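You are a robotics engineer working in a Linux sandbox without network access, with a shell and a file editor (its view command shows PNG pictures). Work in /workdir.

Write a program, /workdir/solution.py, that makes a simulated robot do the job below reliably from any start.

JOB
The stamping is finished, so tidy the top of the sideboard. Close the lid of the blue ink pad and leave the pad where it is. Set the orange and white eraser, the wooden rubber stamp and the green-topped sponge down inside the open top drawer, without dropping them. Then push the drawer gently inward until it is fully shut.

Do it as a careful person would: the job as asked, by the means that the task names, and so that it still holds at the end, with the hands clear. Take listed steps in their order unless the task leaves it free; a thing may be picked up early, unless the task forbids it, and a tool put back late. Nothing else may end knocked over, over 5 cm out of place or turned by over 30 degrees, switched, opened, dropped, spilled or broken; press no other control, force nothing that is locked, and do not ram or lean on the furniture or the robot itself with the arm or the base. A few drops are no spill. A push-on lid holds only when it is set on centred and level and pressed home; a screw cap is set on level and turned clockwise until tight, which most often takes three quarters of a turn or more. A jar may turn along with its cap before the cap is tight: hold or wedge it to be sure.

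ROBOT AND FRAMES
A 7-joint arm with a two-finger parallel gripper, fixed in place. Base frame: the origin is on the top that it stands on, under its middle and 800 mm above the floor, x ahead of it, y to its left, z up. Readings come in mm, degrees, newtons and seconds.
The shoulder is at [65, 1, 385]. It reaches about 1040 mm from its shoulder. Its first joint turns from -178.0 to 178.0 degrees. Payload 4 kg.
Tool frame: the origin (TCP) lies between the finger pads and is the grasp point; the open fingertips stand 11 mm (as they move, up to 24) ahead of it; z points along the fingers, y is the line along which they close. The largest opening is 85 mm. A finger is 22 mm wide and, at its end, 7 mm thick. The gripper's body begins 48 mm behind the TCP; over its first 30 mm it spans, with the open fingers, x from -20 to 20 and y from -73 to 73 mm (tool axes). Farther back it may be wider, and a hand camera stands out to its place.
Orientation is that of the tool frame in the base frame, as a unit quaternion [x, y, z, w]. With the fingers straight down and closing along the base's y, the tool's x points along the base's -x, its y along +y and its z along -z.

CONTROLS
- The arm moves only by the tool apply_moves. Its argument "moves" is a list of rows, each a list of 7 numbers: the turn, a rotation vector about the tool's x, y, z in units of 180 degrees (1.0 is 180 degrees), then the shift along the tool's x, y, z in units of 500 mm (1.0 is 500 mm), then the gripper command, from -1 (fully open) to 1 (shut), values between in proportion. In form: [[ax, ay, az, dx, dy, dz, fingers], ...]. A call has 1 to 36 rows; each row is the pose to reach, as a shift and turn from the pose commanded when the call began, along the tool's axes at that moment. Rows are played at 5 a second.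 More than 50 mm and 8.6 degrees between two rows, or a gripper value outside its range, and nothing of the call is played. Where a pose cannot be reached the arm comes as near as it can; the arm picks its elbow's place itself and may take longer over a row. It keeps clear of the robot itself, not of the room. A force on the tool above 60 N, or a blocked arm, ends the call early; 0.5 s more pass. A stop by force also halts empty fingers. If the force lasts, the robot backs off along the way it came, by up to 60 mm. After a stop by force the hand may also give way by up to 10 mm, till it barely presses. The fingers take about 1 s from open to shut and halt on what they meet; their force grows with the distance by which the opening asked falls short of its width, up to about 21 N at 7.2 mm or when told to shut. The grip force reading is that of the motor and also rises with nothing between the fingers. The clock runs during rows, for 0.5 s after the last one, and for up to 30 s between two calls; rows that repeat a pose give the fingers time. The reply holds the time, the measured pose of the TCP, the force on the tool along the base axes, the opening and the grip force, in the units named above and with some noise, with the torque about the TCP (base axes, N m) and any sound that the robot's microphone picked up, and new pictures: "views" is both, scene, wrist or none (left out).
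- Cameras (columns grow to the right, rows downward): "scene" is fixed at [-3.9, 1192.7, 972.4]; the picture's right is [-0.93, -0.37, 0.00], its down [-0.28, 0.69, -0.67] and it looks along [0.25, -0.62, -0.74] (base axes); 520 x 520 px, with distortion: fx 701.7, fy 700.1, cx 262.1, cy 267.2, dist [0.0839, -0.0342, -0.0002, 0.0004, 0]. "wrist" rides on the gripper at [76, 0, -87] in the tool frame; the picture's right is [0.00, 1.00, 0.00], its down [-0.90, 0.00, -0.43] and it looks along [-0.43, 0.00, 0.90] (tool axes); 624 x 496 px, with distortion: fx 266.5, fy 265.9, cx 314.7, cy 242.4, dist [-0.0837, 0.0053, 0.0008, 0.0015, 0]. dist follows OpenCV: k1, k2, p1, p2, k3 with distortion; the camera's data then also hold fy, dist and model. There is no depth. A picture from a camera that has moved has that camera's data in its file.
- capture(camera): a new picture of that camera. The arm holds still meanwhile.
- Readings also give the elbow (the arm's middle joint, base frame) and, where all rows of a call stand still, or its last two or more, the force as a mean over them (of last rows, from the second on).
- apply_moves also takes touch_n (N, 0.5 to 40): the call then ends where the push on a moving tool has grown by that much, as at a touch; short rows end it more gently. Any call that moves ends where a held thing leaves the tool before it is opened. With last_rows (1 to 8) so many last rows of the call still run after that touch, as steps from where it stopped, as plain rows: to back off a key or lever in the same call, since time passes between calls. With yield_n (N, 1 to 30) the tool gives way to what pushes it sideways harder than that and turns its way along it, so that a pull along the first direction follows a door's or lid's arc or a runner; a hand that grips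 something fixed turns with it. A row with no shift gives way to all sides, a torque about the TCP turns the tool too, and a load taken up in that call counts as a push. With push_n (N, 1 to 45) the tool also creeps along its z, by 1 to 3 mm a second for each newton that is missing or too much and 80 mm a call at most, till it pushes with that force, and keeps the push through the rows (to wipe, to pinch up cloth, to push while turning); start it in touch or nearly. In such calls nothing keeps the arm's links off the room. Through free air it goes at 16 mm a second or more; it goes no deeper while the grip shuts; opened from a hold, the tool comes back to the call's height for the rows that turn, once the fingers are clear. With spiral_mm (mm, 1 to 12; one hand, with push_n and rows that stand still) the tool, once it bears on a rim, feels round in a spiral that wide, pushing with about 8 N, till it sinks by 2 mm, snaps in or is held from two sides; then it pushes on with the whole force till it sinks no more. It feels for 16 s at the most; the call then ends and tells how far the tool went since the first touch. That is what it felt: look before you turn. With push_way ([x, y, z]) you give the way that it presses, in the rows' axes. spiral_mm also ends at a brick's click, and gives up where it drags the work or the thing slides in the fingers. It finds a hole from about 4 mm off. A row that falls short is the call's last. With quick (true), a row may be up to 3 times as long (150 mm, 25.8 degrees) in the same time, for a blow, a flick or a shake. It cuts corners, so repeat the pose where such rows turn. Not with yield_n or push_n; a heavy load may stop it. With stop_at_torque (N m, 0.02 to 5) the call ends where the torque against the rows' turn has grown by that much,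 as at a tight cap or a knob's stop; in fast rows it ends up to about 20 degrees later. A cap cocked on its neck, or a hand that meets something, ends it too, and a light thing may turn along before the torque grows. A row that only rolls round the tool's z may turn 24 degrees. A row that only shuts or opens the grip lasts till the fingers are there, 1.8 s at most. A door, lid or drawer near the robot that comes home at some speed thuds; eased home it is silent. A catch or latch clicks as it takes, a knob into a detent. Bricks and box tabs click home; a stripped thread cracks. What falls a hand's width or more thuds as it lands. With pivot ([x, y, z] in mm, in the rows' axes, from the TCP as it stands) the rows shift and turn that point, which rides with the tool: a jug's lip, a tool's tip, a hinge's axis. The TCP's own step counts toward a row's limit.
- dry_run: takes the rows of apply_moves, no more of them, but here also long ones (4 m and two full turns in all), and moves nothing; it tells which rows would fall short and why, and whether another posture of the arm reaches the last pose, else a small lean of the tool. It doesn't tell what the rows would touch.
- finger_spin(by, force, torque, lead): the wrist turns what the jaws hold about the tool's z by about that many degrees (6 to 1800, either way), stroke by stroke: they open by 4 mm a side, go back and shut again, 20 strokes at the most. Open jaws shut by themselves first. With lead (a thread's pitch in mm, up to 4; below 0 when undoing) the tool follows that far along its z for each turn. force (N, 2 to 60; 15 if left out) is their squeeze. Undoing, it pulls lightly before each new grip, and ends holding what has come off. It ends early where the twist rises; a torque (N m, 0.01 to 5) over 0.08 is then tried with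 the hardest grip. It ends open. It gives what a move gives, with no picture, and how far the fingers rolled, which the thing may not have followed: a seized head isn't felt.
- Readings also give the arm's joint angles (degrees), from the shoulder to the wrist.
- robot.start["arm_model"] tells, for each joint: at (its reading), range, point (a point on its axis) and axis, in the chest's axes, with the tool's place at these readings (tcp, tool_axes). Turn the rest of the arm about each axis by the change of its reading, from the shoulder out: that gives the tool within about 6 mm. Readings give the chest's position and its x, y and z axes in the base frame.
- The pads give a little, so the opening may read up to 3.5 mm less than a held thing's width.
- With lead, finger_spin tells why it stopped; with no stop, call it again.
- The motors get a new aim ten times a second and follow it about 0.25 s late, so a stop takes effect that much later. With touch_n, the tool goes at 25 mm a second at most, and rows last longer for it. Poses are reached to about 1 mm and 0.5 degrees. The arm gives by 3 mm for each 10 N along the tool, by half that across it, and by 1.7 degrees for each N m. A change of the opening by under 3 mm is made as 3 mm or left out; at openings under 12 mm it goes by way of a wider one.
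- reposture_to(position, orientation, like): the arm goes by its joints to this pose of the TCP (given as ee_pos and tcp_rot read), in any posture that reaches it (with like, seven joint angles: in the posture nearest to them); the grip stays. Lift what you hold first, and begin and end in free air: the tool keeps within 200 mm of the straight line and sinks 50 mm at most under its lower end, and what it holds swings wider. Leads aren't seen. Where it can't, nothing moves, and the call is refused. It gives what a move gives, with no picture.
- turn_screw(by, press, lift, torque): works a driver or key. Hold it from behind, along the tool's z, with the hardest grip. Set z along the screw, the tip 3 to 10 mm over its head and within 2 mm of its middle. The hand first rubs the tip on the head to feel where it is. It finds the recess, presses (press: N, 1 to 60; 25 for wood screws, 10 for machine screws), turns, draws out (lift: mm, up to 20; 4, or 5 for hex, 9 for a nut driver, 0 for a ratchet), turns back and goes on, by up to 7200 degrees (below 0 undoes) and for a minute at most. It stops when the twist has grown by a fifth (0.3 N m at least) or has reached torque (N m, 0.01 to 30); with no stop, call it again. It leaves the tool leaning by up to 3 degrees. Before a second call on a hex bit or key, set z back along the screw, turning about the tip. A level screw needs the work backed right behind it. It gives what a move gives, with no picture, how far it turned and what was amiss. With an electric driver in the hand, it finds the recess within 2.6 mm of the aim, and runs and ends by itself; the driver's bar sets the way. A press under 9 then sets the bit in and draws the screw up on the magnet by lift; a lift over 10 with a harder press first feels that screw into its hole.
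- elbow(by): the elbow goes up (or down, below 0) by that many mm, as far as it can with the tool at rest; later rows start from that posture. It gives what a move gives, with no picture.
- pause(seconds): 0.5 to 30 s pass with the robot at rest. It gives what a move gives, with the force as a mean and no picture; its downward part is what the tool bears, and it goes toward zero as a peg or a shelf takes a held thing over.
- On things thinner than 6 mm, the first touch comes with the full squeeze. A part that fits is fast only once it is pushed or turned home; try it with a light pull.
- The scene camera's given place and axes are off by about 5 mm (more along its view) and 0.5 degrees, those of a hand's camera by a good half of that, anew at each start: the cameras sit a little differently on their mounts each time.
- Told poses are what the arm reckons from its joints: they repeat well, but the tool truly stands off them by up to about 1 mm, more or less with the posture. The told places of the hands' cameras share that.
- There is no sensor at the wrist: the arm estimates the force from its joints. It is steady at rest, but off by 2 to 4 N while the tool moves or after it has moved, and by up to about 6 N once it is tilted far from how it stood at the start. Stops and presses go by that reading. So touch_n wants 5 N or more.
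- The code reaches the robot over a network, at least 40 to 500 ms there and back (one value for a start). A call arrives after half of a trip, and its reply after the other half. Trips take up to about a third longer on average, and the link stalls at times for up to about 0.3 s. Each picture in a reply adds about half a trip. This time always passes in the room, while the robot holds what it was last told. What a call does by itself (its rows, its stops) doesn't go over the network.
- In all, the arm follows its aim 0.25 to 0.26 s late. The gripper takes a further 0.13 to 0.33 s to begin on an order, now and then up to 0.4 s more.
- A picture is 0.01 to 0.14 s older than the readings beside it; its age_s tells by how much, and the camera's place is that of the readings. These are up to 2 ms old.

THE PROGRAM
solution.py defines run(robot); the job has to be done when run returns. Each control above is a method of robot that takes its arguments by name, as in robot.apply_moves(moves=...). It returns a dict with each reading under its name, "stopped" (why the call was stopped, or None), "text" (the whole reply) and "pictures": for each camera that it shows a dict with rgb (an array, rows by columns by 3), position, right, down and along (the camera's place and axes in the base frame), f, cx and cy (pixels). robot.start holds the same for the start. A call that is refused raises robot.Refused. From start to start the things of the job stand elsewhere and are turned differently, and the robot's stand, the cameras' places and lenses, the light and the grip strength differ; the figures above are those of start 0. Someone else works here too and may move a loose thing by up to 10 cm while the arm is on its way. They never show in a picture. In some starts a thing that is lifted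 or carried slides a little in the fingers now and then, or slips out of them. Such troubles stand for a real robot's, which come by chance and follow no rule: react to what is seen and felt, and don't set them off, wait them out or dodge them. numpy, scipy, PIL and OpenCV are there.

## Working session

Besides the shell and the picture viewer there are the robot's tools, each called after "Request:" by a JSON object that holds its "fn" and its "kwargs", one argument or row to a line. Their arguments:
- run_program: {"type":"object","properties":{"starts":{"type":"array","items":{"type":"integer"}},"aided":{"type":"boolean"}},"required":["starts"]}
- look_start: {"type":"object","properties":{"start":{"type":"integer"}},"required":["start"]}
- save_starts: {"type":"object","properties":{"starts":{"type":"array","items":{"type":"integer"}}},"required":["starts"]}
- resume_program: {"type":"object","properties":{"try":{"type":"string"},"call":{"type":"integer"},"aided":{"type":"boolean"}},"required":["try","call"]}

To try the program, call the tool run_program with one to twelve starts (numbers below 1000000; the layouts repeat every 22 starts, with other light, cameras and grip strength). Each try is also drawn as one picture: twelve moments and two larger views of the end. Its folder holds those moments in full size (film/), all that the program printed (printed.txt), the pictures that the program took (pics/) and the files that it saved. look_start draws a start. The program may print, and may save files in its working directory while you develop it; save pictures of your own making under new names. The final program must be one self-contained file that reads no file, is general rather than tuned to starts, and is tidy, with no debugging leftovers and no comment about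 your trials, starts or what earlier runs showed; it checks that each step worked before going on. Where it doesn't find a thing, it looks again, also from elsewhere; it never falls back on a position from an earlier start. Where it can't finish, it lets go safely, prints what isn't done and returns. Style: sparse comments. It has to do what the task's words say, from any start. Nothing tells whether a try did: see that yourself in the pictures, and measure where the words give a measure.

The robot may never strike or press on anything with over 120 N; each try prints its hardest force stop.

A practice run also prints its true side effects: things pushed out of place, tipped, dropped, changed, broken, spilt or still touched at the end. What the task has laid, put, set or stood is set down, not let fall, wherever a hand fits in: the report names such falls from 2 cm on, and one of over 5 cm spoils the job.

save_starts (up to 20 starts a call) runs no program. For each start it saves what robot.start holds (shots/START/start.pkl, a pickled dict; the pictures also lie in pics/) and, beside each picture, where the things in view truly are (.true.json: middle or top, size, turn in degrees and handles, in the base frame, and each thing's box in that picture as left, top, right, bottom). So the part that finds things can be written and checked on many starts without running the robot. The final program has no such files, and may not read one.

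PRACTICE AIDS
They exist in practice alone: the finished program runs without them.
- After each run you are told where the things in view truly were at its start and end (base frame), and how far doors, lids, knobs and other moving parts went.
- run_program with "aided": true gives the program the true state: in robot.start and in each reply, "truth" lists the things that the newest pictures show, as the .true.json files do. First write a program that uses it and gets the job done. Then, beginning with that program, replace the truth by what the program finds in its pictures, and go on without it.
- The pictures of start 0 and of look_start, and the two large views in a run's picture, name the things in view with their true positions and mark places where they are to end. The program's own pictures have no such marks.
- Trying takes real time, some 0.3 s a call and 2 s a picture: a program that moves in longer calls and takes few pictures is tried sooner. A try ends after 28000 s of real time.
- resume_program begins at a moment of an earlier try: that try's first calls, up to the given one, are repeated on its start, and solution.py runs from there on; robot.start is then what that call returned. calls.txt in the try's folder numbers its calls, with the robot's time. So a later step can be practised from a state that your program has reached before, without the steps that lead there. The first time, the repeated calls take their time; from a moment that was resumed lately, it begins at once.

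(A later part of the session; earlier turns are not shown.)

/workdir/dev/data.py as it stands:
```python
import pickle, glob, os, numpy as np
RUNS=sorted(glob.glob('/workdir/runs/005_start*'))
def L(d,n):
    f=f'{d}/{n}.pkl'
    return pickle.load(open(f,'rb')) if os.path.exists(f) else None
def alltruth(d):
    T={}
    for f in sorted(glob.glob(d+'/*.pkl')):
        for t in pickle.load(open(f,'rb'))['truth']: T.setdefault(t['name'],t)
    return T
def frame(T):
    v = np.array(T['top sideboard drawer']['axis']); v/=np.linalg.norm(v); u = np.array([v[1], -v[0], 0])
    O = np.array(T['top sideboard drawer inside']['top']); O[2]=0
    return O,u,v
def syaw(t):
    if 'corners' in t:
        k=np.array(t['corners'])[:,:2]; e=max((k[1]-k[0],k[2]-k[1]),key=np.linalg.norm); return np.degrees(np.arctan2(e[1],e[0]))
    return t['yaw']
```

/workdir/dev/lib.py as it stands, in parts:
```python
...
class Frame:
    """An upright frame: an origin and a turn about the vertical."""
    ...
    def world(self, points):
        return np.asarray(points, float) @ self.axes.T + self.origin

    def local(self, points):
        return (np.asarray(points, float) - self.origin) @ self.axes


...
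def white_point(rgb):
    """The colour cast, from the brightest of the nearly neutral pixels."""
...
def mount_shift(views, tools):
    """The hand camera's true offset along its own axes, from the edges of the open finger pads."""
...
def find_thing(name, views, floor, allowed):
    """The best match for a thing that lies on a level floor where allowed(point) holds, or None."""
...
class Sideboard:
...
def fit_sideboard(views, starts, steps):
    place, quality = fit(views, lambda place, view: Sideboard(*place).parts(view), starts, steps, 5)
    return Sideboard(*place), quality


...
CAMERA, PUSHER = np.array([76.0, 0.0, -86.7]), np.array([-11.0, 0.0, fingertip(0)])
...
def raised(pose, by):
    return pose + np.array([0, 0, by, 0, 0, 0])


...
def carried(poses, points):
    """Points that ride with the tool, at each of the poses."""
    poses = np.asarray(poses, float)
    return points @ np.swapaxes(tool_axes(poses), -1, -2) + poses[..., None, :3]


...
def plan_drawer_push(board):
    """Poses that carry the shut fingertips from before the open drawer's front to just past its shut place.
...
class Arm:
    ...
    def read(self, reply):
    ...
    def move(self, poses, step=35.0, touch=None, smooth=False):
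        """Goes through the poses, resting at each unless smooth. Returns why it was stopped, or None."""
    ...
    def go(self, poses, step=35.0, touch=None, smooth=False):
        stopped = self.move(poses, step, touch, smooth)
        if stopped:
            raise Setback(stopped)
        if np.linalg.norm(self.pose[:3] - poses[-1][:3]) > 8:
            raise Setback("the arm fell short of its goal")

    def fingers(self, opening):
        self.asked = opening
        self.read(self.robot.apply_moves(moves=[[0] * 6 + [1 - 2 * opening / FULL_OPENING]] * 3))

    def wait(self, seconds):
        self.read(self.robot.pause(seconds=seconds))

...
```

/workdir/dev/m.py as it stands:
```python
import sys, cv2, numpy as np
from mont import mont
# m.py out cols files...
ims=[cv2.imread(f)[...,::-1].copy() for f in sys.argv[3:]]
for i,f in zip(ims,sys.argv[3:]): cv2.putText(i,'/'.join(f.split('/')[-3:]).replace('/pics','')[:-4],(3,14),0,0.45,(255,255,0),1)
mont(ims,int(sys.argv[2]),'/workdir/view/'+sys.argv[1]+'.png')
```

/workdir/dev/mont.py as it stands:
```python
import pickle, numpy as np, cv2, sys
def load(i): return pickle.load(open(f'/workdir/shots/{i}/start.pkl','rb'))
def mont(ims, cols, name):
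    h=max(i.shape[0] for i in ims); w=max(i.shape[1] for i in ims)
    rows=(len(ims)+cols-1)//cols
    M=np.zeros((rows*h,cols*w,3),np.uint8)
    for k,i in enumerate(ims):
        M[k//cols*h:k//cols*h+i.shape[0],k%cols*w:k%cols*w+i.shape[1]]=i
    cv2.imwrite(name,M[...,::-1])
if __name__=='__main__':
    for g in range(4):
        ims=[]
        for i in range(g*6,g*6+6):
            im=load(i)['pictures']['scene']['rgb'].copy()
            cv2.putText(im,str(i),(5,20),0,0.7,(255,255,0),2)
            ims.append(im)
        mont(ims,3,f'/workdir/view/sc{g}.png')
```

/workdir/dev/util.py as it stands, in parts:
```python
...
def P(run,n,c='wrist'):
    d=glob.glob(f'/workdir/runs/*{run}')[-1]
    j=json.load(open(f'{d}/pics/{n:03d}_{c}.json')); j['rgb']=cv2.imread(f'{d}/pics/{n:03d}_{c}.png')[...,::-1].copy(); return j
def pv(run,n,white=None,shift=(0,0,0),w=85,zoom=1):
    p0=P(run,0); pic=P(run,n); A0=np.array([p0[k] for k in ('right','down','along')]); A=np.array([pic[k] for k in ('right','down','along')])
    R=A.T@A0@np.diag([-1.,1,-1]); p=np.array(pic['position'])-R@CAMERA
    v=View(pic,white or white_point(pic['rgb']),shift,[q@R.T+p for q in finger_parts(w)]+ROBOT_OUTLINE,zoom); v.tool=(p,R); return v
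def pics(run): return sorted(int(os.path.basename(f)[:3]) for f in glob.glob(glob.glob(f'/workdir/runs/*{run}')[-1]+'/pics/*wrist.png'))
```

View /workdir/runs/010_start112/film.png

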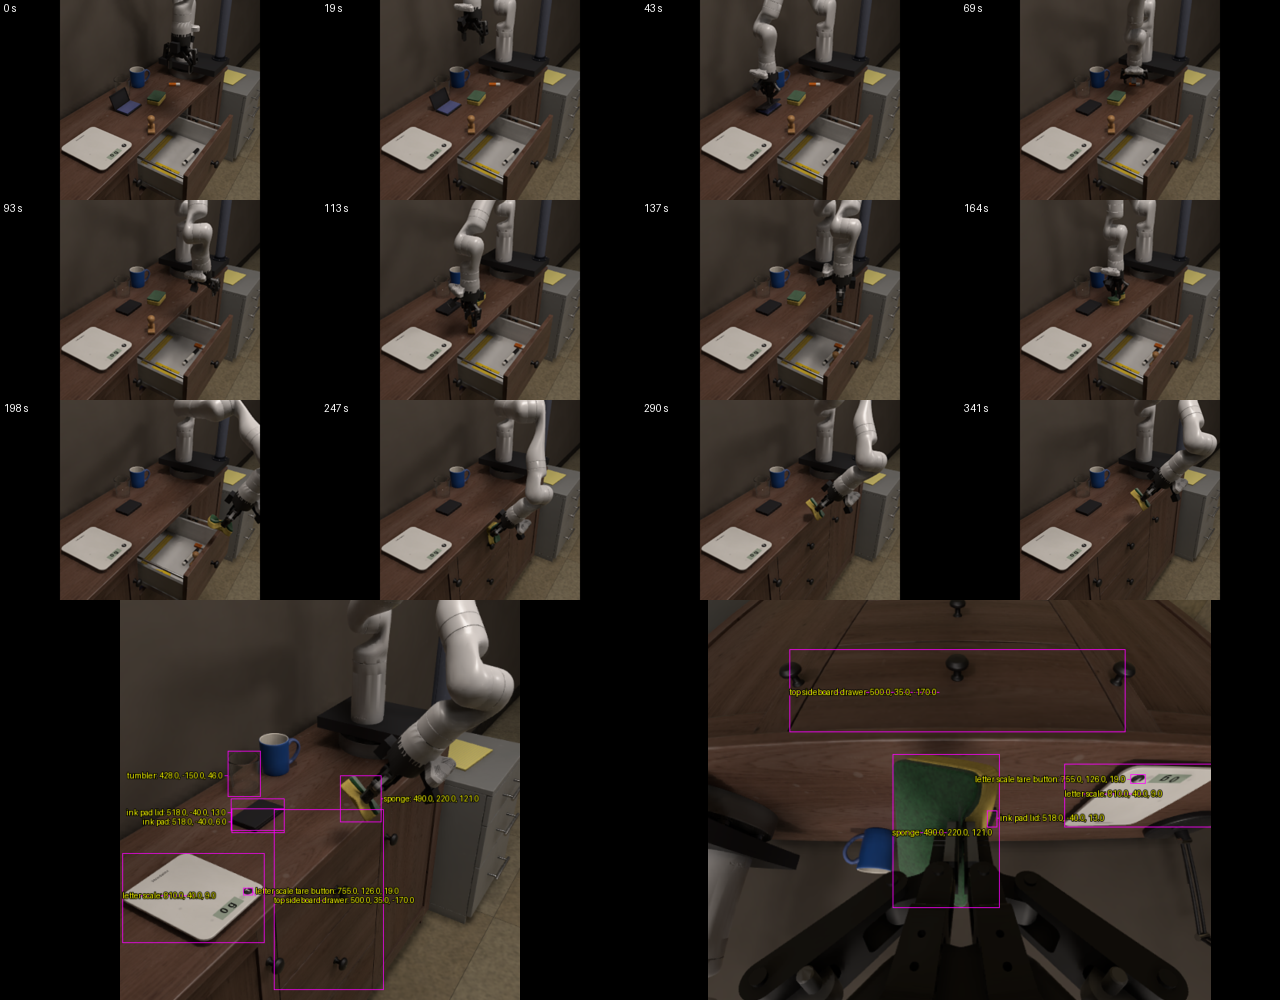

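```bash
cd /workdir; sed -n 100,124p runs/010_start112/calls.txt
cat > dev/exp1.py <<'E'


def run(robot):
    arm = Arm(robot)
    def st(tag):
        r = robot.pause(seconds=0.5); arm.read(r)
        print(tag, r["opening"], r["gripper_force"], r["ft_force"], arm.pose[:3].round(1))
    st("start")
    for o in (66, 58, 54, 50, 46, 42):
        arm.fingers(o); st(o)
        robot.capture(camera="wrist")
    p = arm.pose.copy()
    arm.move([raised(p, 45)], 10); st("up")
    robot.capture(camera="wrist"); robot.capture(camera="scene")
    arm.move([raised(p, 145), raised(p, 45)], 25); st("updown")
    arm.wait(8); st("wait")
    robot.capture(camera="wrist")
    for _ in range(3):
        print(arm.move([raised(p, -10)], 2, touch=5), (arm.pose - p).round(1), arm.opening)
    robot.capture(camera="wrist"); robot.capture(camera="scene")
    arm.fingers(80); st("open")
    arm.move([raised(p, 80)], 10)
    robot.capture(camera="wrist")
    for o in (50, 46, 42):
        arm.fingers(o); st(("empty", o))
E
cat dev/lib.py dev/exp1.py > solution.py
```

```text
100 193.3 s apply_moves
101 193.5 s dry_run
102 197.8 s apply_moves
103 200.1 s apply_moves
104 204.1 s apply_moves
105 208.9 s apply_moves
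106 214.2 s apply_moves
107 217.5 s apply_moves
108 221.1 s apply_moves
109 224.2 s apply_moves
110 227.7 s apply_moves
111 228.9 s pause
112 230.2 s apply_moves
113 231.4 s apply_moves
114 231.6 s dry_run
115 233.7 s apply_moves
116 235.1 s elbow
117 237.5 s apply_moves
118 243.8 s apply_moves
119 247.2 s apply_moves
120 250.3 s apply_moves
121 253.3 s apply_moves
122 256.8 s apply_moves
123 258.0 s pause
124 259.3 s apply_moves
```

Request:
{"fn": "resume_program", "kwargs": {
  "try": "runs/010_start112",
  "call": 106
}}

```text
start 112: the program ran to its end; ended at 288 s after 45 calls; force stops 0; side effects: sponge tipped; sponge on the floor; sponge was dropped, not set down; picture: runs/011_start112/film.png
truly, at the start (base frame, mm): ink pad lid middle [518.0, -94.0, 40.0], turned to 110.2 degrees (shut 0.0, open 180.0); eraser middle [196.0, 22.0, 6.0], turned 122.0 degrees; top sideboard drawer inside top [500.0, 197.0, -224.0], turned 180.0 degrees; rubber stamp middle [604.0, 148.0, 39.0], turned 35.0 degrees; sponge middle [386.0, 30.0, 16.0]; top sideboard drawer middle [500.0, 255.0, -170.0], slid to 220.0 (shut 0.0, open 308.0); ink pad middle [518.0, -40.0, 6.0], turned 90.0 degrees; letter scale tare button middle [755.0, 126.0, 19.0], slid to -0.0 (shut 0.0, open 2.0); tumbler middle [428.0, -150.0, 46.0], turned 180.0 degrees; mug middle [287.0, -140.0, 48.0], turned 150.0 degrees; letter scale middle [810.0, 40.0, 9.0], turned 180.0 degrees
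truly, at the end (base frame, mm): ink pad lid middle [518.0, -40.0, 13.0], turned to -0.0 degrees (shut 0.0, open 180.0); top sideboard drawer middle [500.0, 35.0, -170.0], slid to -0.0 (shut 0.0, open 308.0); ink pad middle [518.0, -40.0, 6.0], turned 90.0 degrees; letter scale tare button middle [755.0, 126.0, 19.0], slid to -0.0 (shut 0.0, open 2.0); letter scale middle [810.0, 40.0, 9.0], turned 180.0 degrees; tumbler middle [428.0, -150.0, 46.0], turned 180.0 degrees; mug middle [287.0, -140.0, 48.0], turned 150.0 degrees
truly, parts that move: ink pad lid turns from 0 (shut) to 180 (open) degrees: 110.2 at the start, -0 to 110.2 on the way, -0 at the end; top sideboard drawer slides from 0 (shut) to 308 (open) mm: 220 at the start, -0 to 220 on the way, -0 at the end; letter scale tare button slides from 0 (shut) to 2 (open) mm: -0 at the start, -0 to -0 on the way, -0 at the end; middle sideboard drawer slides from 0 (shut) to 308 (open) mm: 0 at the start, 0 to 0 on the way, 0 at the end; right sideboard door turns from 0 (shut) to 108 (open) degrees: 0 at the start, 0 to 0 on the way, 0 at the end; left sideboard door turns from 0 (shut) to 108 (open) degrees: 0 at the start, 0 to 0 on the way, 0 at the end
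start 3.5 39.4 [-2.1, 9.8, 0.5] [501.1 207.7 -53.4]
66 66.4 0.0 [-0.6, 3.7, -0.9] [501.1 214.  -54.1]
58 58.4 0.0 [-1.0, 3.4, -0.6] [500.5 214.  -53.9]
54 54.4 0.4 [-0.7, 4.0, -1.5] [501.  214.1 -54. ]
50 48.0 1.4 [-1.9, 4.5, -1.2] [500.9 214.5 -54.3]
46 45.1 1.8 [-1.2, 5.0, -1.0] [500.5 214.3 -54.1]
42 40.8 1.6 [-0.8, 3.8, -0.6] [500.8 214.9 -53.9]
up 41.3 3.8 [-0.7, 16.1, -6.5] [499.4 212.7  -9.8]
updown 43.2 0.0 [-1.9, 0.9, 1.4] [503.4 206.4  88.8]
wait 43.2 0.0 [-1.9, 0.9, 1.4] [503.4 206.4  88.8]
None [  0.1  -0.3 -10.3   0.1   0.1   0.1] 43.2
None [ -0.7   0.6 -10.6   0.1   0.1   0.1] 43.2
None [ 0.5 -0.3 -9.3 -0.1 -0.3 -0.1] 43.2
open 80.3 0.1 [-1.2, 1.4, -1.4] [500.8 214.6 -63.7]
('empty', 50) 50.4 0.1 [-2.4, 1.7, 0.2] [501.2 214.4  26.2]
('empty', 46) 46.1 0.1 [-2.5, 1.7, 0.3] [501.3 214.3  26.1]
('empty', 42) 41.9 0.1 [-2.5, 1.8, 0.3] [501.3 214.4  26.1]
```

```bash
cd /workdir; sed -n 72,99p runs/010_start112/calls.txt
```

```text
72 142.1 s apply_moves
73 142.3 s capture
74 143.8 s apply_moves
75 144.2 s dry_run
76 146.5 s apply_moves
77 146.7 s capture
78 148.4 s apply_moves
79 148.6 s dry_run
80 152.1 s apply_moves
81 152.2 s capture
82 153.7 s apply_moves
83 155.5 s apply_moves
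84 155.7 s capture
85 159.7 s apply_moves
86 164.3 s apply_moves
87 166.2 s apply_moves
88 166.4 s dry_run
89 170.7 s apply_moves
90 174.1 s apply_moves
91 176.7 s apply_moves
92 178.3 s apply_moves
93 180.6 s apply_moves
94 182.5 s apply_moves
95 185.4 s apply_moves
96 187.0 s apply_moves
97 187.4 s dry_run
98 190.4 s apply_moves
99 190.6 s capture
```

Request:
{"fn": "resume_program", "kwargs": {
  "try": "runs/010_start112",
  "call": 85
}}

```text
start 112: the program ran to its end; ended at 222 s after 43 calls; force stops 0; side effects: none; picture: runs/012_start112/film.png
truly, at the start (base frame, mm): ink pad lid middle [518.0, -94.0, 40.0], turned to 110.2 degrees (shut 0.0, open 180.0); eraser middle [196.0, 22.0, 6.0], turned 122.0 degrees; top sideboard drawer inside top [500.0, 197.0, -224.0], turned 180.0 degrees; rubber stamp middle [604.0, 148.0, 39.0], turned 35.0 degrees; sponge middle [386.0, 30.0, 16.0]; top sideboard drawer middle [500.0, 255.0, -170.0], slid to 220.0 (shut 0.0, open 308.0); ink pad middle [518.0, -40.0, 6.0], turned 90.0 degrees; letter scale tare button middle [755.0, 126.0, 19.0], slid to -0.0 (shut 0.0, open 2.0); tumbler middle [428.0, -150.0, 46.0], turned 180.0 degrees; mug middle [287.0, -140.0, 48.0], turned 150.0 degrees; letter scale middle [810.0, 40.0, 9.0], turned 180.0 degrees
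truly, at the end (base frame, mm): ink pad lid middle [518.0, -40.0, 13.0], turned to -0.0 degrees (shut 0.0, open 180.0); eraser middle [346.0, 267.0, -219.0], turned 93.0 degrees; top sideboard drawer inside top [500.0, 198.0, -224.0], turned 180.0 degrees; rubber stamp middle [468.0, 298.0, -185.0], turned -4.0 degrees; sponge middle [386.0, 28.0, 16.0]; top sideboard drawer middle [500.0, 255.0, -170.0], slid to 220.0 (shut 0.0, open 308.0); ink pad middle [518.0, -40.0, 6.0], turned 90.0 degrees; tumbler middle [428.0, -150.0, 46.0], turned 180.0 degrees; mug middle [287.0, -140.0, 48.0], turned 150.0 degrees; ruler middle [500.0, 90.0, -223.0], turned 180.0 degrees; letter scale tare button middle [755.0, 126.0, 19.0], slid to -0.0 (shut 0.0, open 2.0); marker pen cap middle [395.0, 265.0, -216.0], turned -95.0 degrees; marker pen middle [446.0, 261.0, -216.0], turned -95.0 degrees; index card middle [590.0, 200.0, -223.0], turned 90.0 degrees; letter scale middle [810.0, 40.0, 9.0], turned 180.0 degrees
truly, parts that move: ink pad lid turns from 0 (shut) to 180 (open) degrees: 110.2 at the start, -0 to 110.2 on the way, -0 at the end; top sideboard drawer slides from 0 (shut) to 308 (open) mm: 220 at the start, 220 to 220 on the way, 220 at the end; letter scale tare button slides from 0 (shut) to 2 (open) mm: -0 at the start, -0 to -0 on the way, -0 at the end; middle sideboard drawer slides from 0 (shut) to 308 (open) mm: 0 at the start, 0 to 0 on the way, 0 at the end; right sideboard door turns from 0 (shut) to 108 (open) degrees: 0 at the start, 0 to 0 on the way, 0 at the end
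start 81.9 0.0 [-1.6, 1.8, 2.1] [388.1  28.2  28.1]
66 65.9 0.2 [-1.6, 1.9, 2.2] [388.   28.2  28.1]
58 58.9 3.4 [-1.6, 1.5, 3.5] [388.2  28.5  28.6]
54 54.4 4.9 [-1.8, 2.6, 3.7] [388.2  28.5  28.7]
50 51.2 5.4 [-2.0, 3.1, 3.7] [388.3  28.5  28.9]
46 45.1 8.6 [-2.1, 3.6, 4.5] [388.3  28.3  29.6]
42 43.2 9.4 [-2.1, 3.6, 5.4] [388.3  28.3  29.6]
up 42.9 6.7 [-2.0, 1.8, 0.4] [387.9  29.   73.3]
updown 42.9 6.3 [0.6, -0.8, 0.0] [388.6  28.   74.6]
wait 42.9 6.8 [0.6, -0.8, 0.1] [388.6  28.   74.6]
stopped in row 25: the force on the tool changed by as much as was asked; the commanded pose now lies on the row's line, as far along as the tool got [ 0.3  0.1  3.  -0.   0.   0. ] 42.9
stopped in row 5: the force on the tool changed by as much as was asked; the commanded pose now lies on the row's line, as far along as the tool got [ 0.2 -0.1  0.8 -0.   0.   0. ] 43.2
stopped in row 4: the force on the tool changed by as much as was asked; the commanded pose now lies on the row's line, as far along as the tool got [0.5 0.  0.1 0.  0.  0. ] 43.2
open 80.0 0.1 [1.1, -0.6, -1.2] [388.8  28.2  29.8]
('empty', 50) 49.9 0.2 [-0.9, -0.4, -3.2] [387.9  28.5 108. ]
('empty', 46) 46.1 0.0 [-0.9, -0.4, -3.2] [387.9  28.5 108. ]
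('empty', 42) 41.9 0.1 [-0.9, -0.5, -3.2] [387.9  28.5 108. ]
```

```bash
cd /workdir; ls runs/012_start112/pics/*.png | tail -12; python3 dev/m.py a 4 $(ls runs/012_start112/pics/*wrist.png | tail -10 | sed -n '1p;3p;4p;6p;7p;8p;9p;10p')
```

```text
runs/012_start112/pics/112_wrist.png
runs/012_start112/pics/115_wrist.png
runs/012_start112/pics/118_wrist.png
runs/012_start112/pics/122_wrist.png
runs/012_start112/pics/125_wrist.png
runs/012_start112/pics/128_wrist.png
runs/012_start112/pics/132_wrist.png
runs/012_start112/pics/133_scene.png
runs/012_start112/pics/139_wrist.png
runs/012_start112/pics/143_wrist.png
runs/012_start112/pics/145_scene.png
runs/012_start112/pics/149_wrist.png
```

View /workdir/view/a.png

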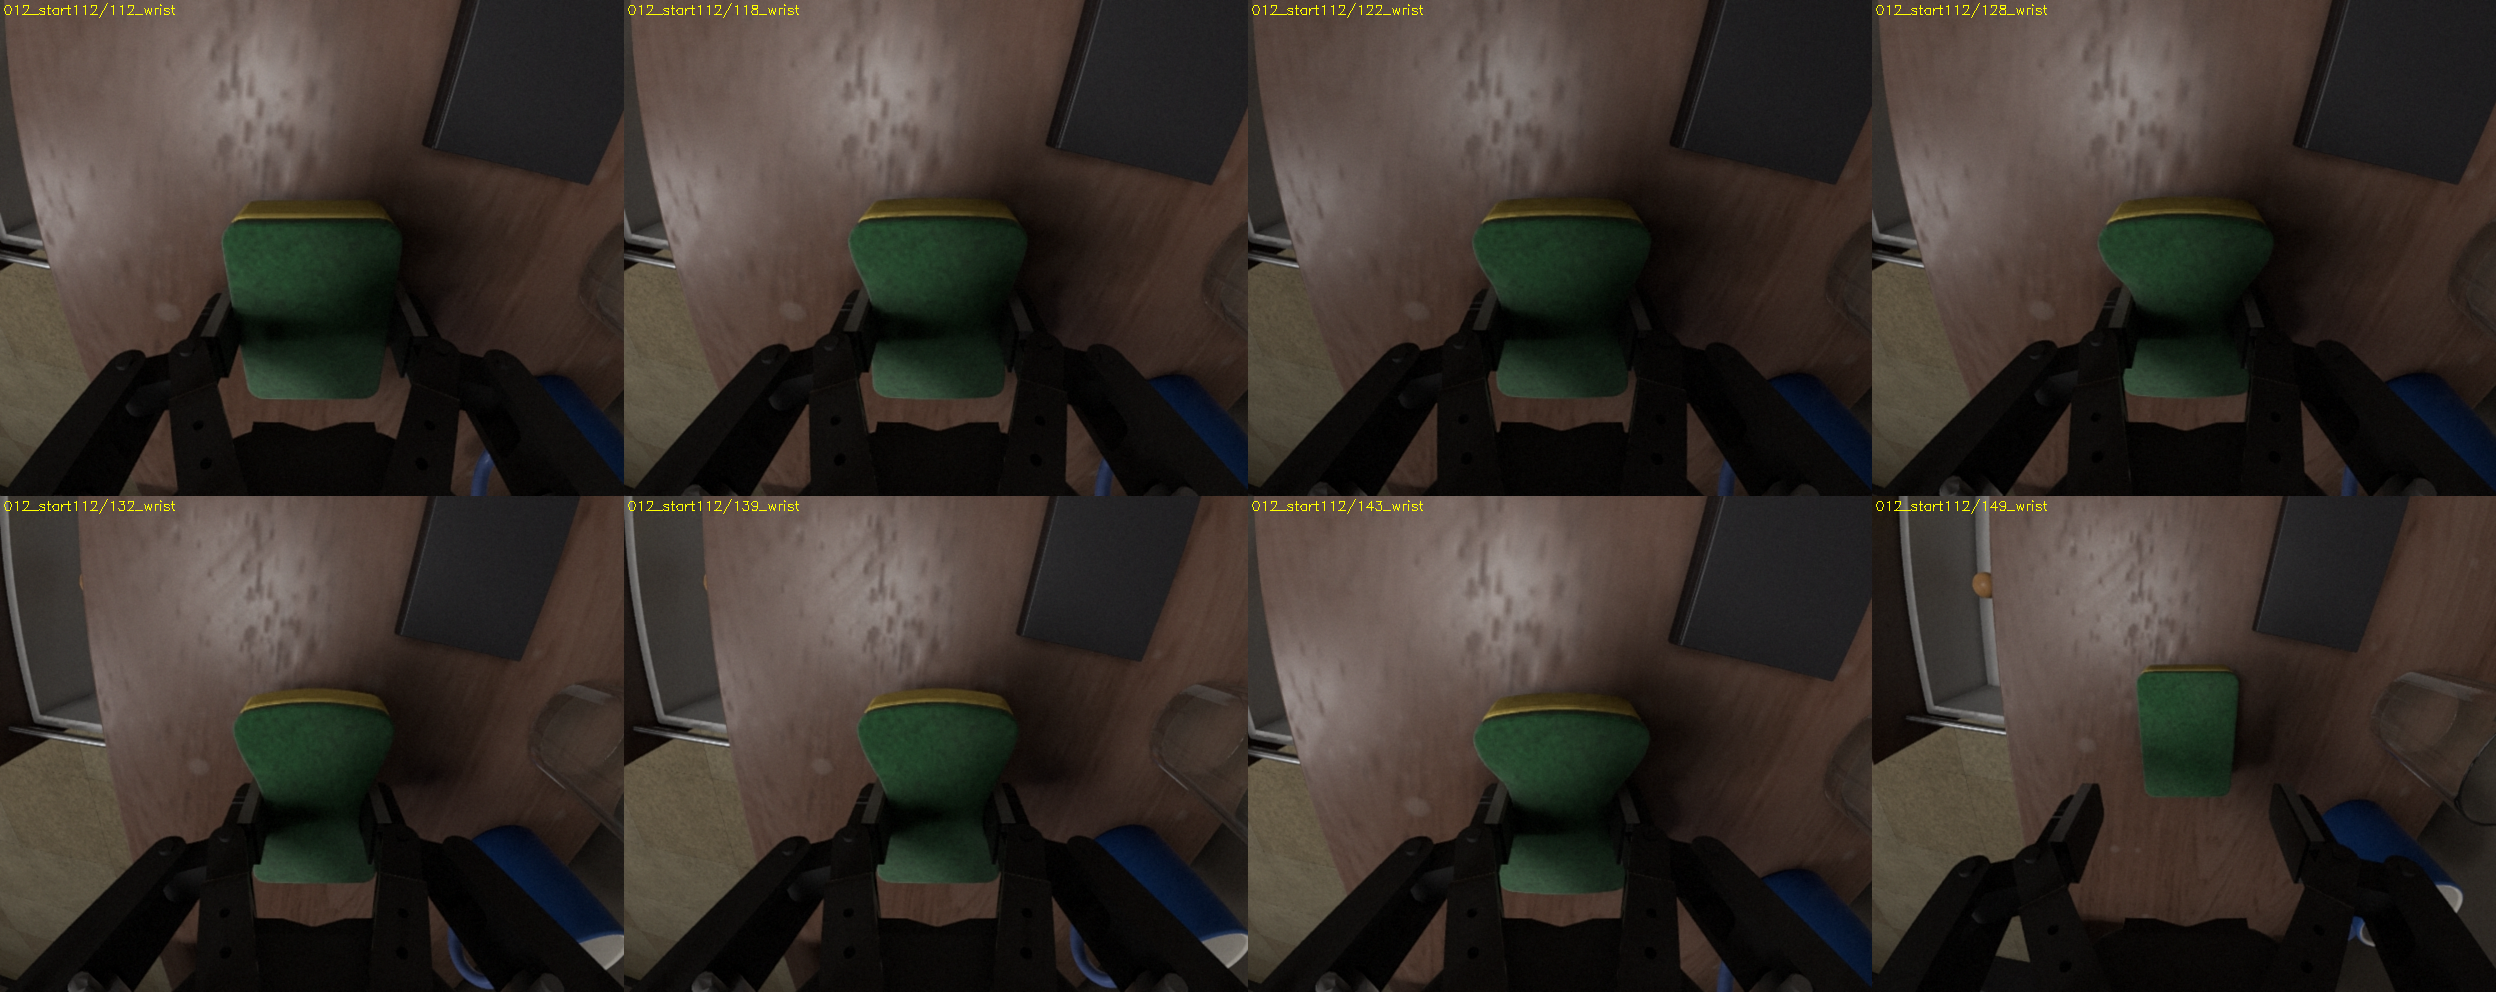

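```bash
cd /workdir; sed -n 92,116p runs/010_start113/calls.txt
```

```text
92 189.8 s apply_moves
93 193.0 s apply_moves
94 194.9 s apply_moves
95 197.8 s apply_moves
96 199.8 s apply_moves
97 200.2 s dry_run
98 203.3 s apply_moves
99 203.6 s capture
100 206.3 s apply_moves
101 206.5 s dry_run
102 210.9 s apply_moves
103 213.2 s apply_moves
104 217.2 s apply_moves
105 218.6 s apply_moves
106 219.8 s pause
107 222.6 s apply_moves
108 223.9 s apply_moves
109 224.2 s dry_run
110 226.3 s apply_moves
111 228.7 s apply_moves
112 232.6 s apply_moves
113 234.2 s apply_moves
114 235.4 s pause
115 238.2 s apply_moves
116 239.5 s apply_moves
```

```bash
cd /workdir; cat > dev/exp1.py <<'E'


def run(robot):
    arm = Arm(robot); arm.asked = 0
    board = Sideboard(549, 127.5, 0.1, 220)
    path = next(plan_drawer_push(board))
    tip = lambda: board.frame.local(carried(arm.pose, np.array([PUSHER]))[0]).round(1)
    def st(tag, goal):
        print(tag, tip(), arm.force, (arm.pose - goal).round(1), arm.heard)
    print(path.round())
    st("start", path[0])
    print(arm.move(list(path[1:3]), 4, smooth=True)); st("a", path[2])
    arm.wait(1); st("wait", path[2])
    print(arm.move(list(path[3:5]), 8, smooth=True)); st("b", path[4])
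    arm.wait(1); st("wait", path[4])
    print(arm.move(list(path[5:-1]), 8, smooth=True)); st("c", path[-2])
    for _ in range(4):
        print(str(arm.move([path[-1]], 1.5, touch=12))[:30]); st("d", path[-1])
    back = arm.pose + np.r_[board.frame.axes[:, 1] * 50, 0, 0, 0]
    arm.move([back], 20); st("back", back)
E
cat dev/lib.py dev/exp1.py > solution.py
```

```text
(no output)
```

Request:
{"fn": "resume_program", "kwargs": {
  "try": "runs/010_start113",
  "call": 103
}}

```text
start 113: the program ran to its end; ended at 241 s after 10 calls; force stops 0; side effects: none; picture: runs/013_start113/film.png
truly, at the start (base frame, mm): ink pad lid middle [504.0, -144.0, 40.0], turned to 110.2 degrees (shut 0.0, open 180.0); eraser middle [252.0, -29.0, 6.0], turned -106.0 degrees; top sideboard drawer inside top [550.0, 147.0, -224.0], turned 180.0 degrees; rubber stamp middle [648.0, -150.0, 39.0], turned 65.0 degrees; sponge middle [660.0, -2.0, 16.0]; top sideboard drawer middle [550.0, 205.0, -170.0], slid to 220.0 (shut 0.0, open 308.0); ink pad middle [504.0, -90.0, 6.0], turned 90.0 degrees; tumbler middle [414.0, -200.0, 46.0], turned 180.0 degrees; mug middle [274.0, -190.0, 48.0], turned 150.0 degrees; letter scale tare button middle [805.0, 76.0, 19.0], slid to -0.0 (shut 0.0, open 2.0)
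truly, at the end (base frame, mm): ink pad lid middle [504.0, -90.0, 13.0], turned to -0.0 degrees (shut 0.0, open 180.0); top sideboard drawer middle [550.0, -15.0, -170.0], slid to -0.0 (shut 0.0, open 308.0); ink pad middle [504.0, -90.0, 6.0], turned 90.0 degrees; letter scale tare button middle [805.0, 76.0, 19.0], slid to -0.0 (shut 0.0, open 2.0); letter scale middle [860.0, -10.0, 9.0], turned 180.0 degrees; middle sideboard drawer middle [550.0, -15.0, -406.0], slid to 0.0 (shut 0.0, open 308.0); tumbler middle [414.0, -200.0, 46.0], turned 180.0 degrees; mug middle [274.0, -190.0, 48.0], turned 150.0 degrees
truly, parts that move: ink pad lid turns from 0 (shut) to 180 (open) degrees: 110.2 at the start, -0 to 110.2 on the way, -0 at the end; top sideboard drawer slides from 0 (shut) to 308 (open) mm: 220 at the start, -0 to 220 on the way, -0 at the end; letter scale tare button slides from 0 (shut) to 2 (open) mm: -0 at the start, -0 to -0 on the way, -0 at the end; middle sideboard drawer slides from 0 (shut) to 308 (open) mm: 0 at the start, 0 to 0 on the way, 0 at the end; right sideboard door turns from 0 (shut) to 108 (open) degrees: 0 at the start, 0 to 0 on the way, 0 at the end; left sideboard door turns from 0 (shut) to 108 (open) degrees: 0 at the start, 0 to 0 on the way, 0 at the end
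[[549. 379. -47.  90. -24.   0.]
 [549. 351. -49.  90. -28.   0.]
 [549. 322. -51.  90. -34.   0.]
 [549. 293. -53.  90. -38.   0.]
 [549. 263. -53.  90. -38.   0.]
 [549. 233. -53.  90. -38.   0.]
 [549. 203. -53.  90. -38.   0.]
 [549. 173. -53.  90. -38.   0.]
 [549. 133. -53.  90. -38.   0.]]
start [  0.7 231.6 -65.5] [ 0.7 -1.1 -0.9] [ 0.8 -0.4 -0.5 -0.3 -0.   0.1] None
None
a [  0.2 180.7 -63.2] [ 1.3 12.1 -1.6] [-0.2  8.4  2.2  0.2  0.9 -0.7] None
wait [  0.2 180.6 -63.2] [ 1.4 12.2 -1.4] [-0.2  8.4  2.2  0.1  0.8 -0.6] None
None
b [-1.000e-01  1.119e+02 -6.310e+01] [-0.3 11.9  1.8] [ 0.  -0.1  1.9 -0.2  0.1  0.1] None
wait [ -0.  111.8 -63.2] [-0.1 11.8  2. ] [ 0.  -0.2  1.9 -0.1  0.1  0.1] None
None
c [ -0.3  23.4 -63.7] [-0.6 10.3  1.3] [-0.3  1.4  1.3  0.3  0.   0.3] None
None
d [ -0.3 -10.7 -63.9] [-1.3 19.9  3.2] [-0.4  7.3  1.1  0.2  0.1 -0.1] click
None
d [ -0.2 -10.7 -64. ] [-3.1 28.9  4.2] [-0.3  7.1  1.4 -0.   0.8 -0.2] None
None
d [ -0.2 -10.7 -64. ] [-3.5 35.8  4.9] [-0.3  7.1  1.4  0.2  0.8  0. ] None
None
d [ -0.2 -10.8 -64. ] [-6.8 42.4  9.6] [-0.4  7.1  1.2  0.1  0.4 -0.3] None
back [  0.8  -0.  -72. ] [ 0.2 -0.1 -1.2] [  1.6 -38.6  -9.3  -0.8  -3.    0.5] None
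```

```bash
cd /workdir; cat dev/util.py; cat runs/010_start110/pics/003_wrist.json; ls runs/010_start110/pics/*wrist.png | xargs -n1 basename | tr '\n' ' '
```

```text
from lib import *
from data import *
from mont import mont
def toolpose(st, pic):
    p0=st['pictures']['wrist']; A0=np.array([p0[k] for k in ('right','down','along')]); R0=Rotation.from_quat(st['tcp_rot']).as_matrix()
    A=np.array([pic[k] for k in ('right','down','along')])
    R=A.T@A0@R0
    return np.array(pic['position'])-R@[76,0,-86.7], R
def wview(st,pic,white,shift=(0,0,0),w=85,zoom=1):
    p,R=toolpose(st,pic)
    return View(pic,white,shift,[q@R.T+p for q in finger_parts(w)]+ROBOT_OUTLINE,zoom)
def W(d,n): return L(d,n)['pictures']['wrist']
def outline(im,view,parts,col=(0,255,0),k=1,corner=(0,0)):
    for _,P in parts:
        h=cv2.convexHull(np.round(((view.pixels(P)-corner+.5)*k-.5)*8).astype(np.int32)); cv2.polylines(im,[h],True,col,1,cv2.LINE_AA,3)
def classmap(v):
    COL=dict(wood=(90,40,30),lining=(160,160,160),black=(60,0,80),white=(255,255,255),beech=(255,200,120),orange=(255,90,0),green=(0,200,0),blue=(0,200,255),felt=(70,70,255),yellow=(255,255,0))
    im=np.zeros_like(v.rgb)
    for k,c in COL.items(): im[v.score(k)>0]=c
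    im[v.clear==0]=v.rgb[v.clear==0]//2+40
    return im
import json
def P(run,n,c='wrist'):
    d=glob.glob(f'/workdir/runs/*{run}')[-1]
    j=json.load(open(f'{d}/pics/{n:03d}_{c}.json')); j['rgb']=cv2.imread(f'{d}/pics/{n:03d}_{c}.png')[...,::-1].copy(); return j
def pv(run,n,white=None,shift=(0,0,0),w=85,zoom=1):
    p0=P(run,0); pic=P(run,n); A0=np.array([p0[k] for k in ('right','down','along')]); A=np.array([pic[k] for k in ('right','down','along')])
    R=A.T@A0@np.diag([-1.,1,-1]); p=np.array(pic['position'])-R@CAMERA
    v=View(pic,white or white_point(pic['rgb']),shift,[q@R.T+p for q in finger_parts(w)]+ROBOT_OUTLINE,zoom); v.tool=(p,R); return v
def pics(run): return sorted(int(os.path.basename(f)[:3]) for f in glob.glob(glob.glob(f'/workdir/runs/*{run}')[-1]+'/pics/*wrist.png'))
000_wrist.png 006_wrist.png 010_wrist.png 013_wrist.png 018_wrist.png 023_wrist.png 035_wrist.png 040_wrist.png 044_wrist.png 063_wrist.png 068_wrist.png 074_wrist.png 077_wrist.png 097_wrist.png 102_wrist.png 106_wrist.png 112_wrist.png 115_wrist.png 133_wrist.png cat: runs/010_start110/pics/003_wrist.json: No such file or directory
```

```bash
cd /workdir/dev; cat > t20.py <<'E'
from util import *
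import sys
for run in sys.argv[1:]:
    n=pics(run)[1:4]
    white=white_point(P(run,n[0])['rgb'])
    vs=[pv(run,k,white) for k in n]
    sh=mount_shift(vs,[v.tool for v in vs])
    st=int(run.split('start')[1])%22
    T=json.load(open(glob.glob(f'/workdir/shots/{st}/pics/*scene.true.json')[0])) if glob.glob(f'/workdir/shots/{st}/pics/*scene.true.json') else json.load(open(glob.glob(f'/workdir/shots/{st}/*scene.true.json')[0]))
    if run==sys.argv[1]: print(str(T)[:300])
    print(run,n,'shift',sh.round(1),'white',np.round(white,2))
E
python3 t20.py 010_start11{0,1,2,3,4,5}; cd ..; python3 dev/m.py a 3 runs/010_start110/pics/0{06,10,13}_wrist.png
```

```text
{'time_s': 0.0, 'things': [{'name': 'ink pad lid', 'centre': [520.0, 371.0, 40.0], 'handles': [[527.0, 363.0, 74.0]], 'moves': 'turns', 'axis': [0.71, 0.71, 0.0], 'pivot': [507.0, 384.0, 8.0], 'now': 110.2, 'shut_open': [0.0, 180.0], 'box': [134, 201, 198, 252]}, {'name': 'eraser', 'centre': [208.0,
010_start110 [6, 10, 13] shift [2.3 0.7 2.2] white [0.02 0.02]
010_start111 [5, 8, 12] shift [-0.4 -2.  -1.5] white [0.   0.04]
010_start112 [3, 8, 11] shift [ 0.4 -3.   0. ] white [0.01 0.02]
010_start113 [5, 8, 12] shift [-3.8  1.5  4.5] white [0.04 0.04]
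010_start114 [5, 9, 12] shift [-1.  -2.7  0.9] white [0.03 0.03]
010_start115 [5, 8, 12] shift [ 1.2 -0.4 -5.1] white [-0.04 -0.  ]
```

View /workdir/view/a.png

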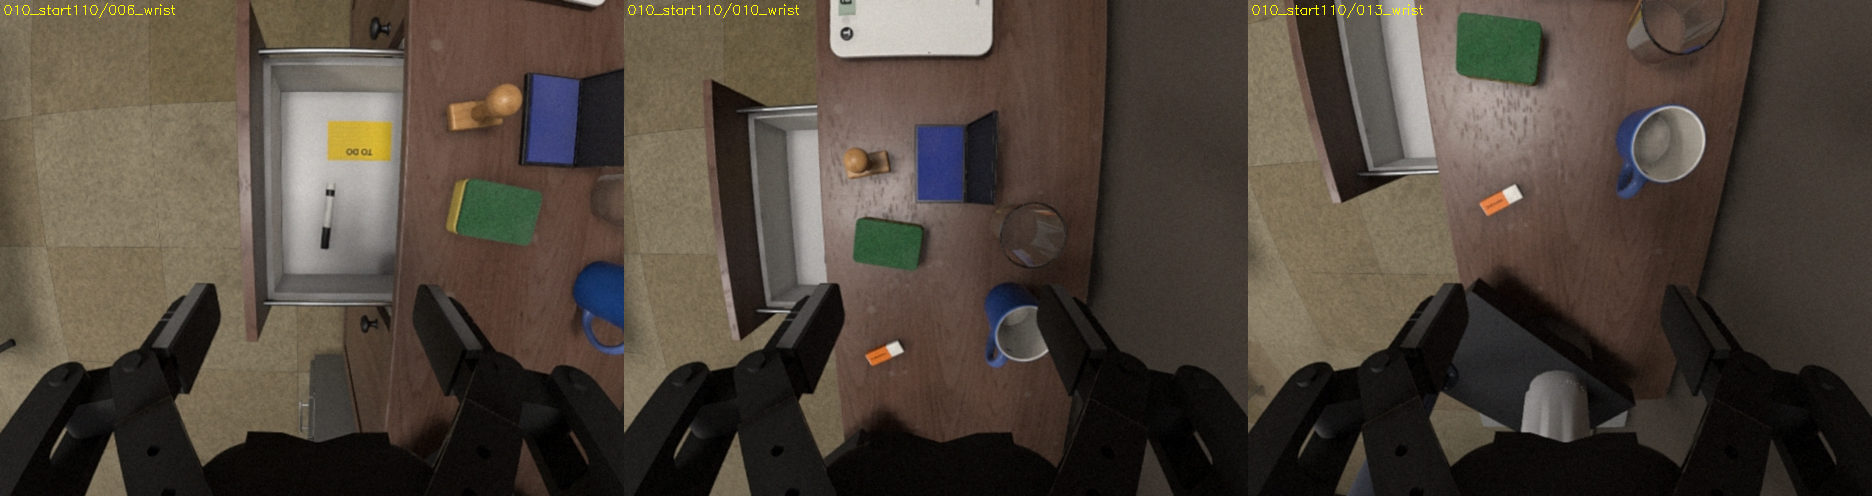

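```bash
cd /workdir/dev; cat > t20.py <<'E'
from util import *
import sys
def truth(st):
    f=glob.glob(f'/workdir/shots/{st}/**/*.true.json',recursive=True)
    T={}
    for g in f:
        for t in json.load(open(g))['things']: T[t['name']]=t
    return T
if __name__=='__main__':
  for run in sys.argv[1:]:
    n=pics(run)[1:4]
    white=white_point(P(run,n[0])['rgb'])
    vs=[pv(run,k,white) for k in n]
    sh=mount_shift(vs,[v.tool for v in vs])
    T=truth(int(run.split('start')[1])%22)
    d=T['top sideboard drawer inside']; yaw=d['turn_deg']+180 if 'turn_deg' in d else None
    if yaw is None: print(d); break
    c=d.get('top',d.get('centre')); F=Frame(c[0],c[1],yaw); F=Frame(*F.world((0,-20,0))[:2],yaw)
    vs=[pv(run,k,white,sh) for k in n]
    b,q=fit_sideboard(vs[:1],[(*F.origin[:2],F.yaw,220)],(10,6,2,8))
    print(run,'shift',sh.round(1),'board err',F.local(b.frame.origin).round(1),round(b.frame.yaw-F.yaw,2),round(b.face),round(q,2))
    for k in pics(run)[1:8]:
        v=pv(run,k,white,sh); out=[]
        for name,tn in (('eraser','eraser'),('stamp','rubber stamp'),('sponge','sponge')):
            t=find_thing(name,[v],0,lambda p:np.linalg.norm(p[:2]-T[tn]['centre'][:2])<70)
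            if t and t.quality>.75:
                e=t.frame.origin-np.r_[T[tn]['centre'][:2],0]; out.append((name,(e@v.tool[1])[:2].round(1).tolist()))
        print('  ',k,round(v.position[2]),out)
E
python3 t20.py 010_start11{0,3,5}
```

```text
{'name': 'top sideboard drawer inside', 'top': [285.0, 493.0, -224.0], 'size': [371.0, 319.0], 'yaw': -135.0}
```

```bash
cd /workdir/dev; sed -i "s/turn_deg/yaw/g" t20.py; python3 t20.py 010_start11{0,3,5}
```

```text
010_start110 shift [2.3 0.7 2.2] board err [ 3.4 -5.5  0. ] -0.25 213 0.77
   6 332 [('stamp', [2.8, 7.9]), ('sponge', [-0.8, 5.7])]
   10 402 [('eraser', [-1.5, -1.1]), ('sponge', [2.4, 1.7])]
   13 385 [('eraser', [2.6, 1.3]), ('sponge', [3.8, 4.4])]
   18 297 [('stamp', [0.1, -2.5]), ('sponge', [-0.1, 0.9])]
   23 235 [('sponge', [0.2, -1.8])]
   35 299 [('stamp', [0.2, -2.0]), ('sponge', [0.0, 1.3])]
   40 217 [('eraser', [1.2, 2.6]), ('sponge', [2.9, 1.7])]
010_start113 shift [-3.8  1.5  4.5] board err [-1.3  1.1  0. ] 0.0 210 0.74
   5 329 [('stamp', [-0.4, -3.9]), ('sponge', [-1.1, -3.2])]
   8 399 [('eraser', [1.0, -2.4]), ('stamp', [-0.5, -2.6]), ('sponge', [-0.9, -1.2])]
   12 384 [('eraser', [-0.0, -2.2])]
   17 296 [('stamp', [-1.5, -1.5]), ('sponge', [-1.8, -0.7])]
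   23 234 [('stamp', [-1.7, -0.6]), ('sponge', [-3.6, -0.5])]
   36 296 [('stamp', [-1.8, -1.4]), ('sponge', [-1.9, 0.2])]
   42 181 []
010_start115 shift [ 1.2 -0.4 -5.1] board err [-0.9 -3.1  0. ] -0.12 210 0.66
   5 338 [('eraser', [0.2, 0.4]), ('stamp', [0.4, 0.4]), ('sponge', [-0.3, 1.1])]
   8 409 [('eraser', [1.4, 1.6]), ('stamp', [0.7, 1.2]), ('sponge', [1.5, 2.4])]
   12 391 [('eraser', [0.4, 0.7]), ('stamp', [-0.1, 1.5]), ('sponge', [-1.5, 2.6])]
   17 307 [('stamp', [-0.5, -0.6]), ('sponge', [2.4, 1.8])]
   23 241 [('sponge', [0.8, 1.2])]
   36 306 [('stamp', [0.2, -0.1]), ('sponge', [2.8, 1.1])]
   42 223 [('eraser', [-1.5, 1.1]), ('stamp', [-1.6, 1.3]), ('sponge', [-3.0, 0.3])]
```

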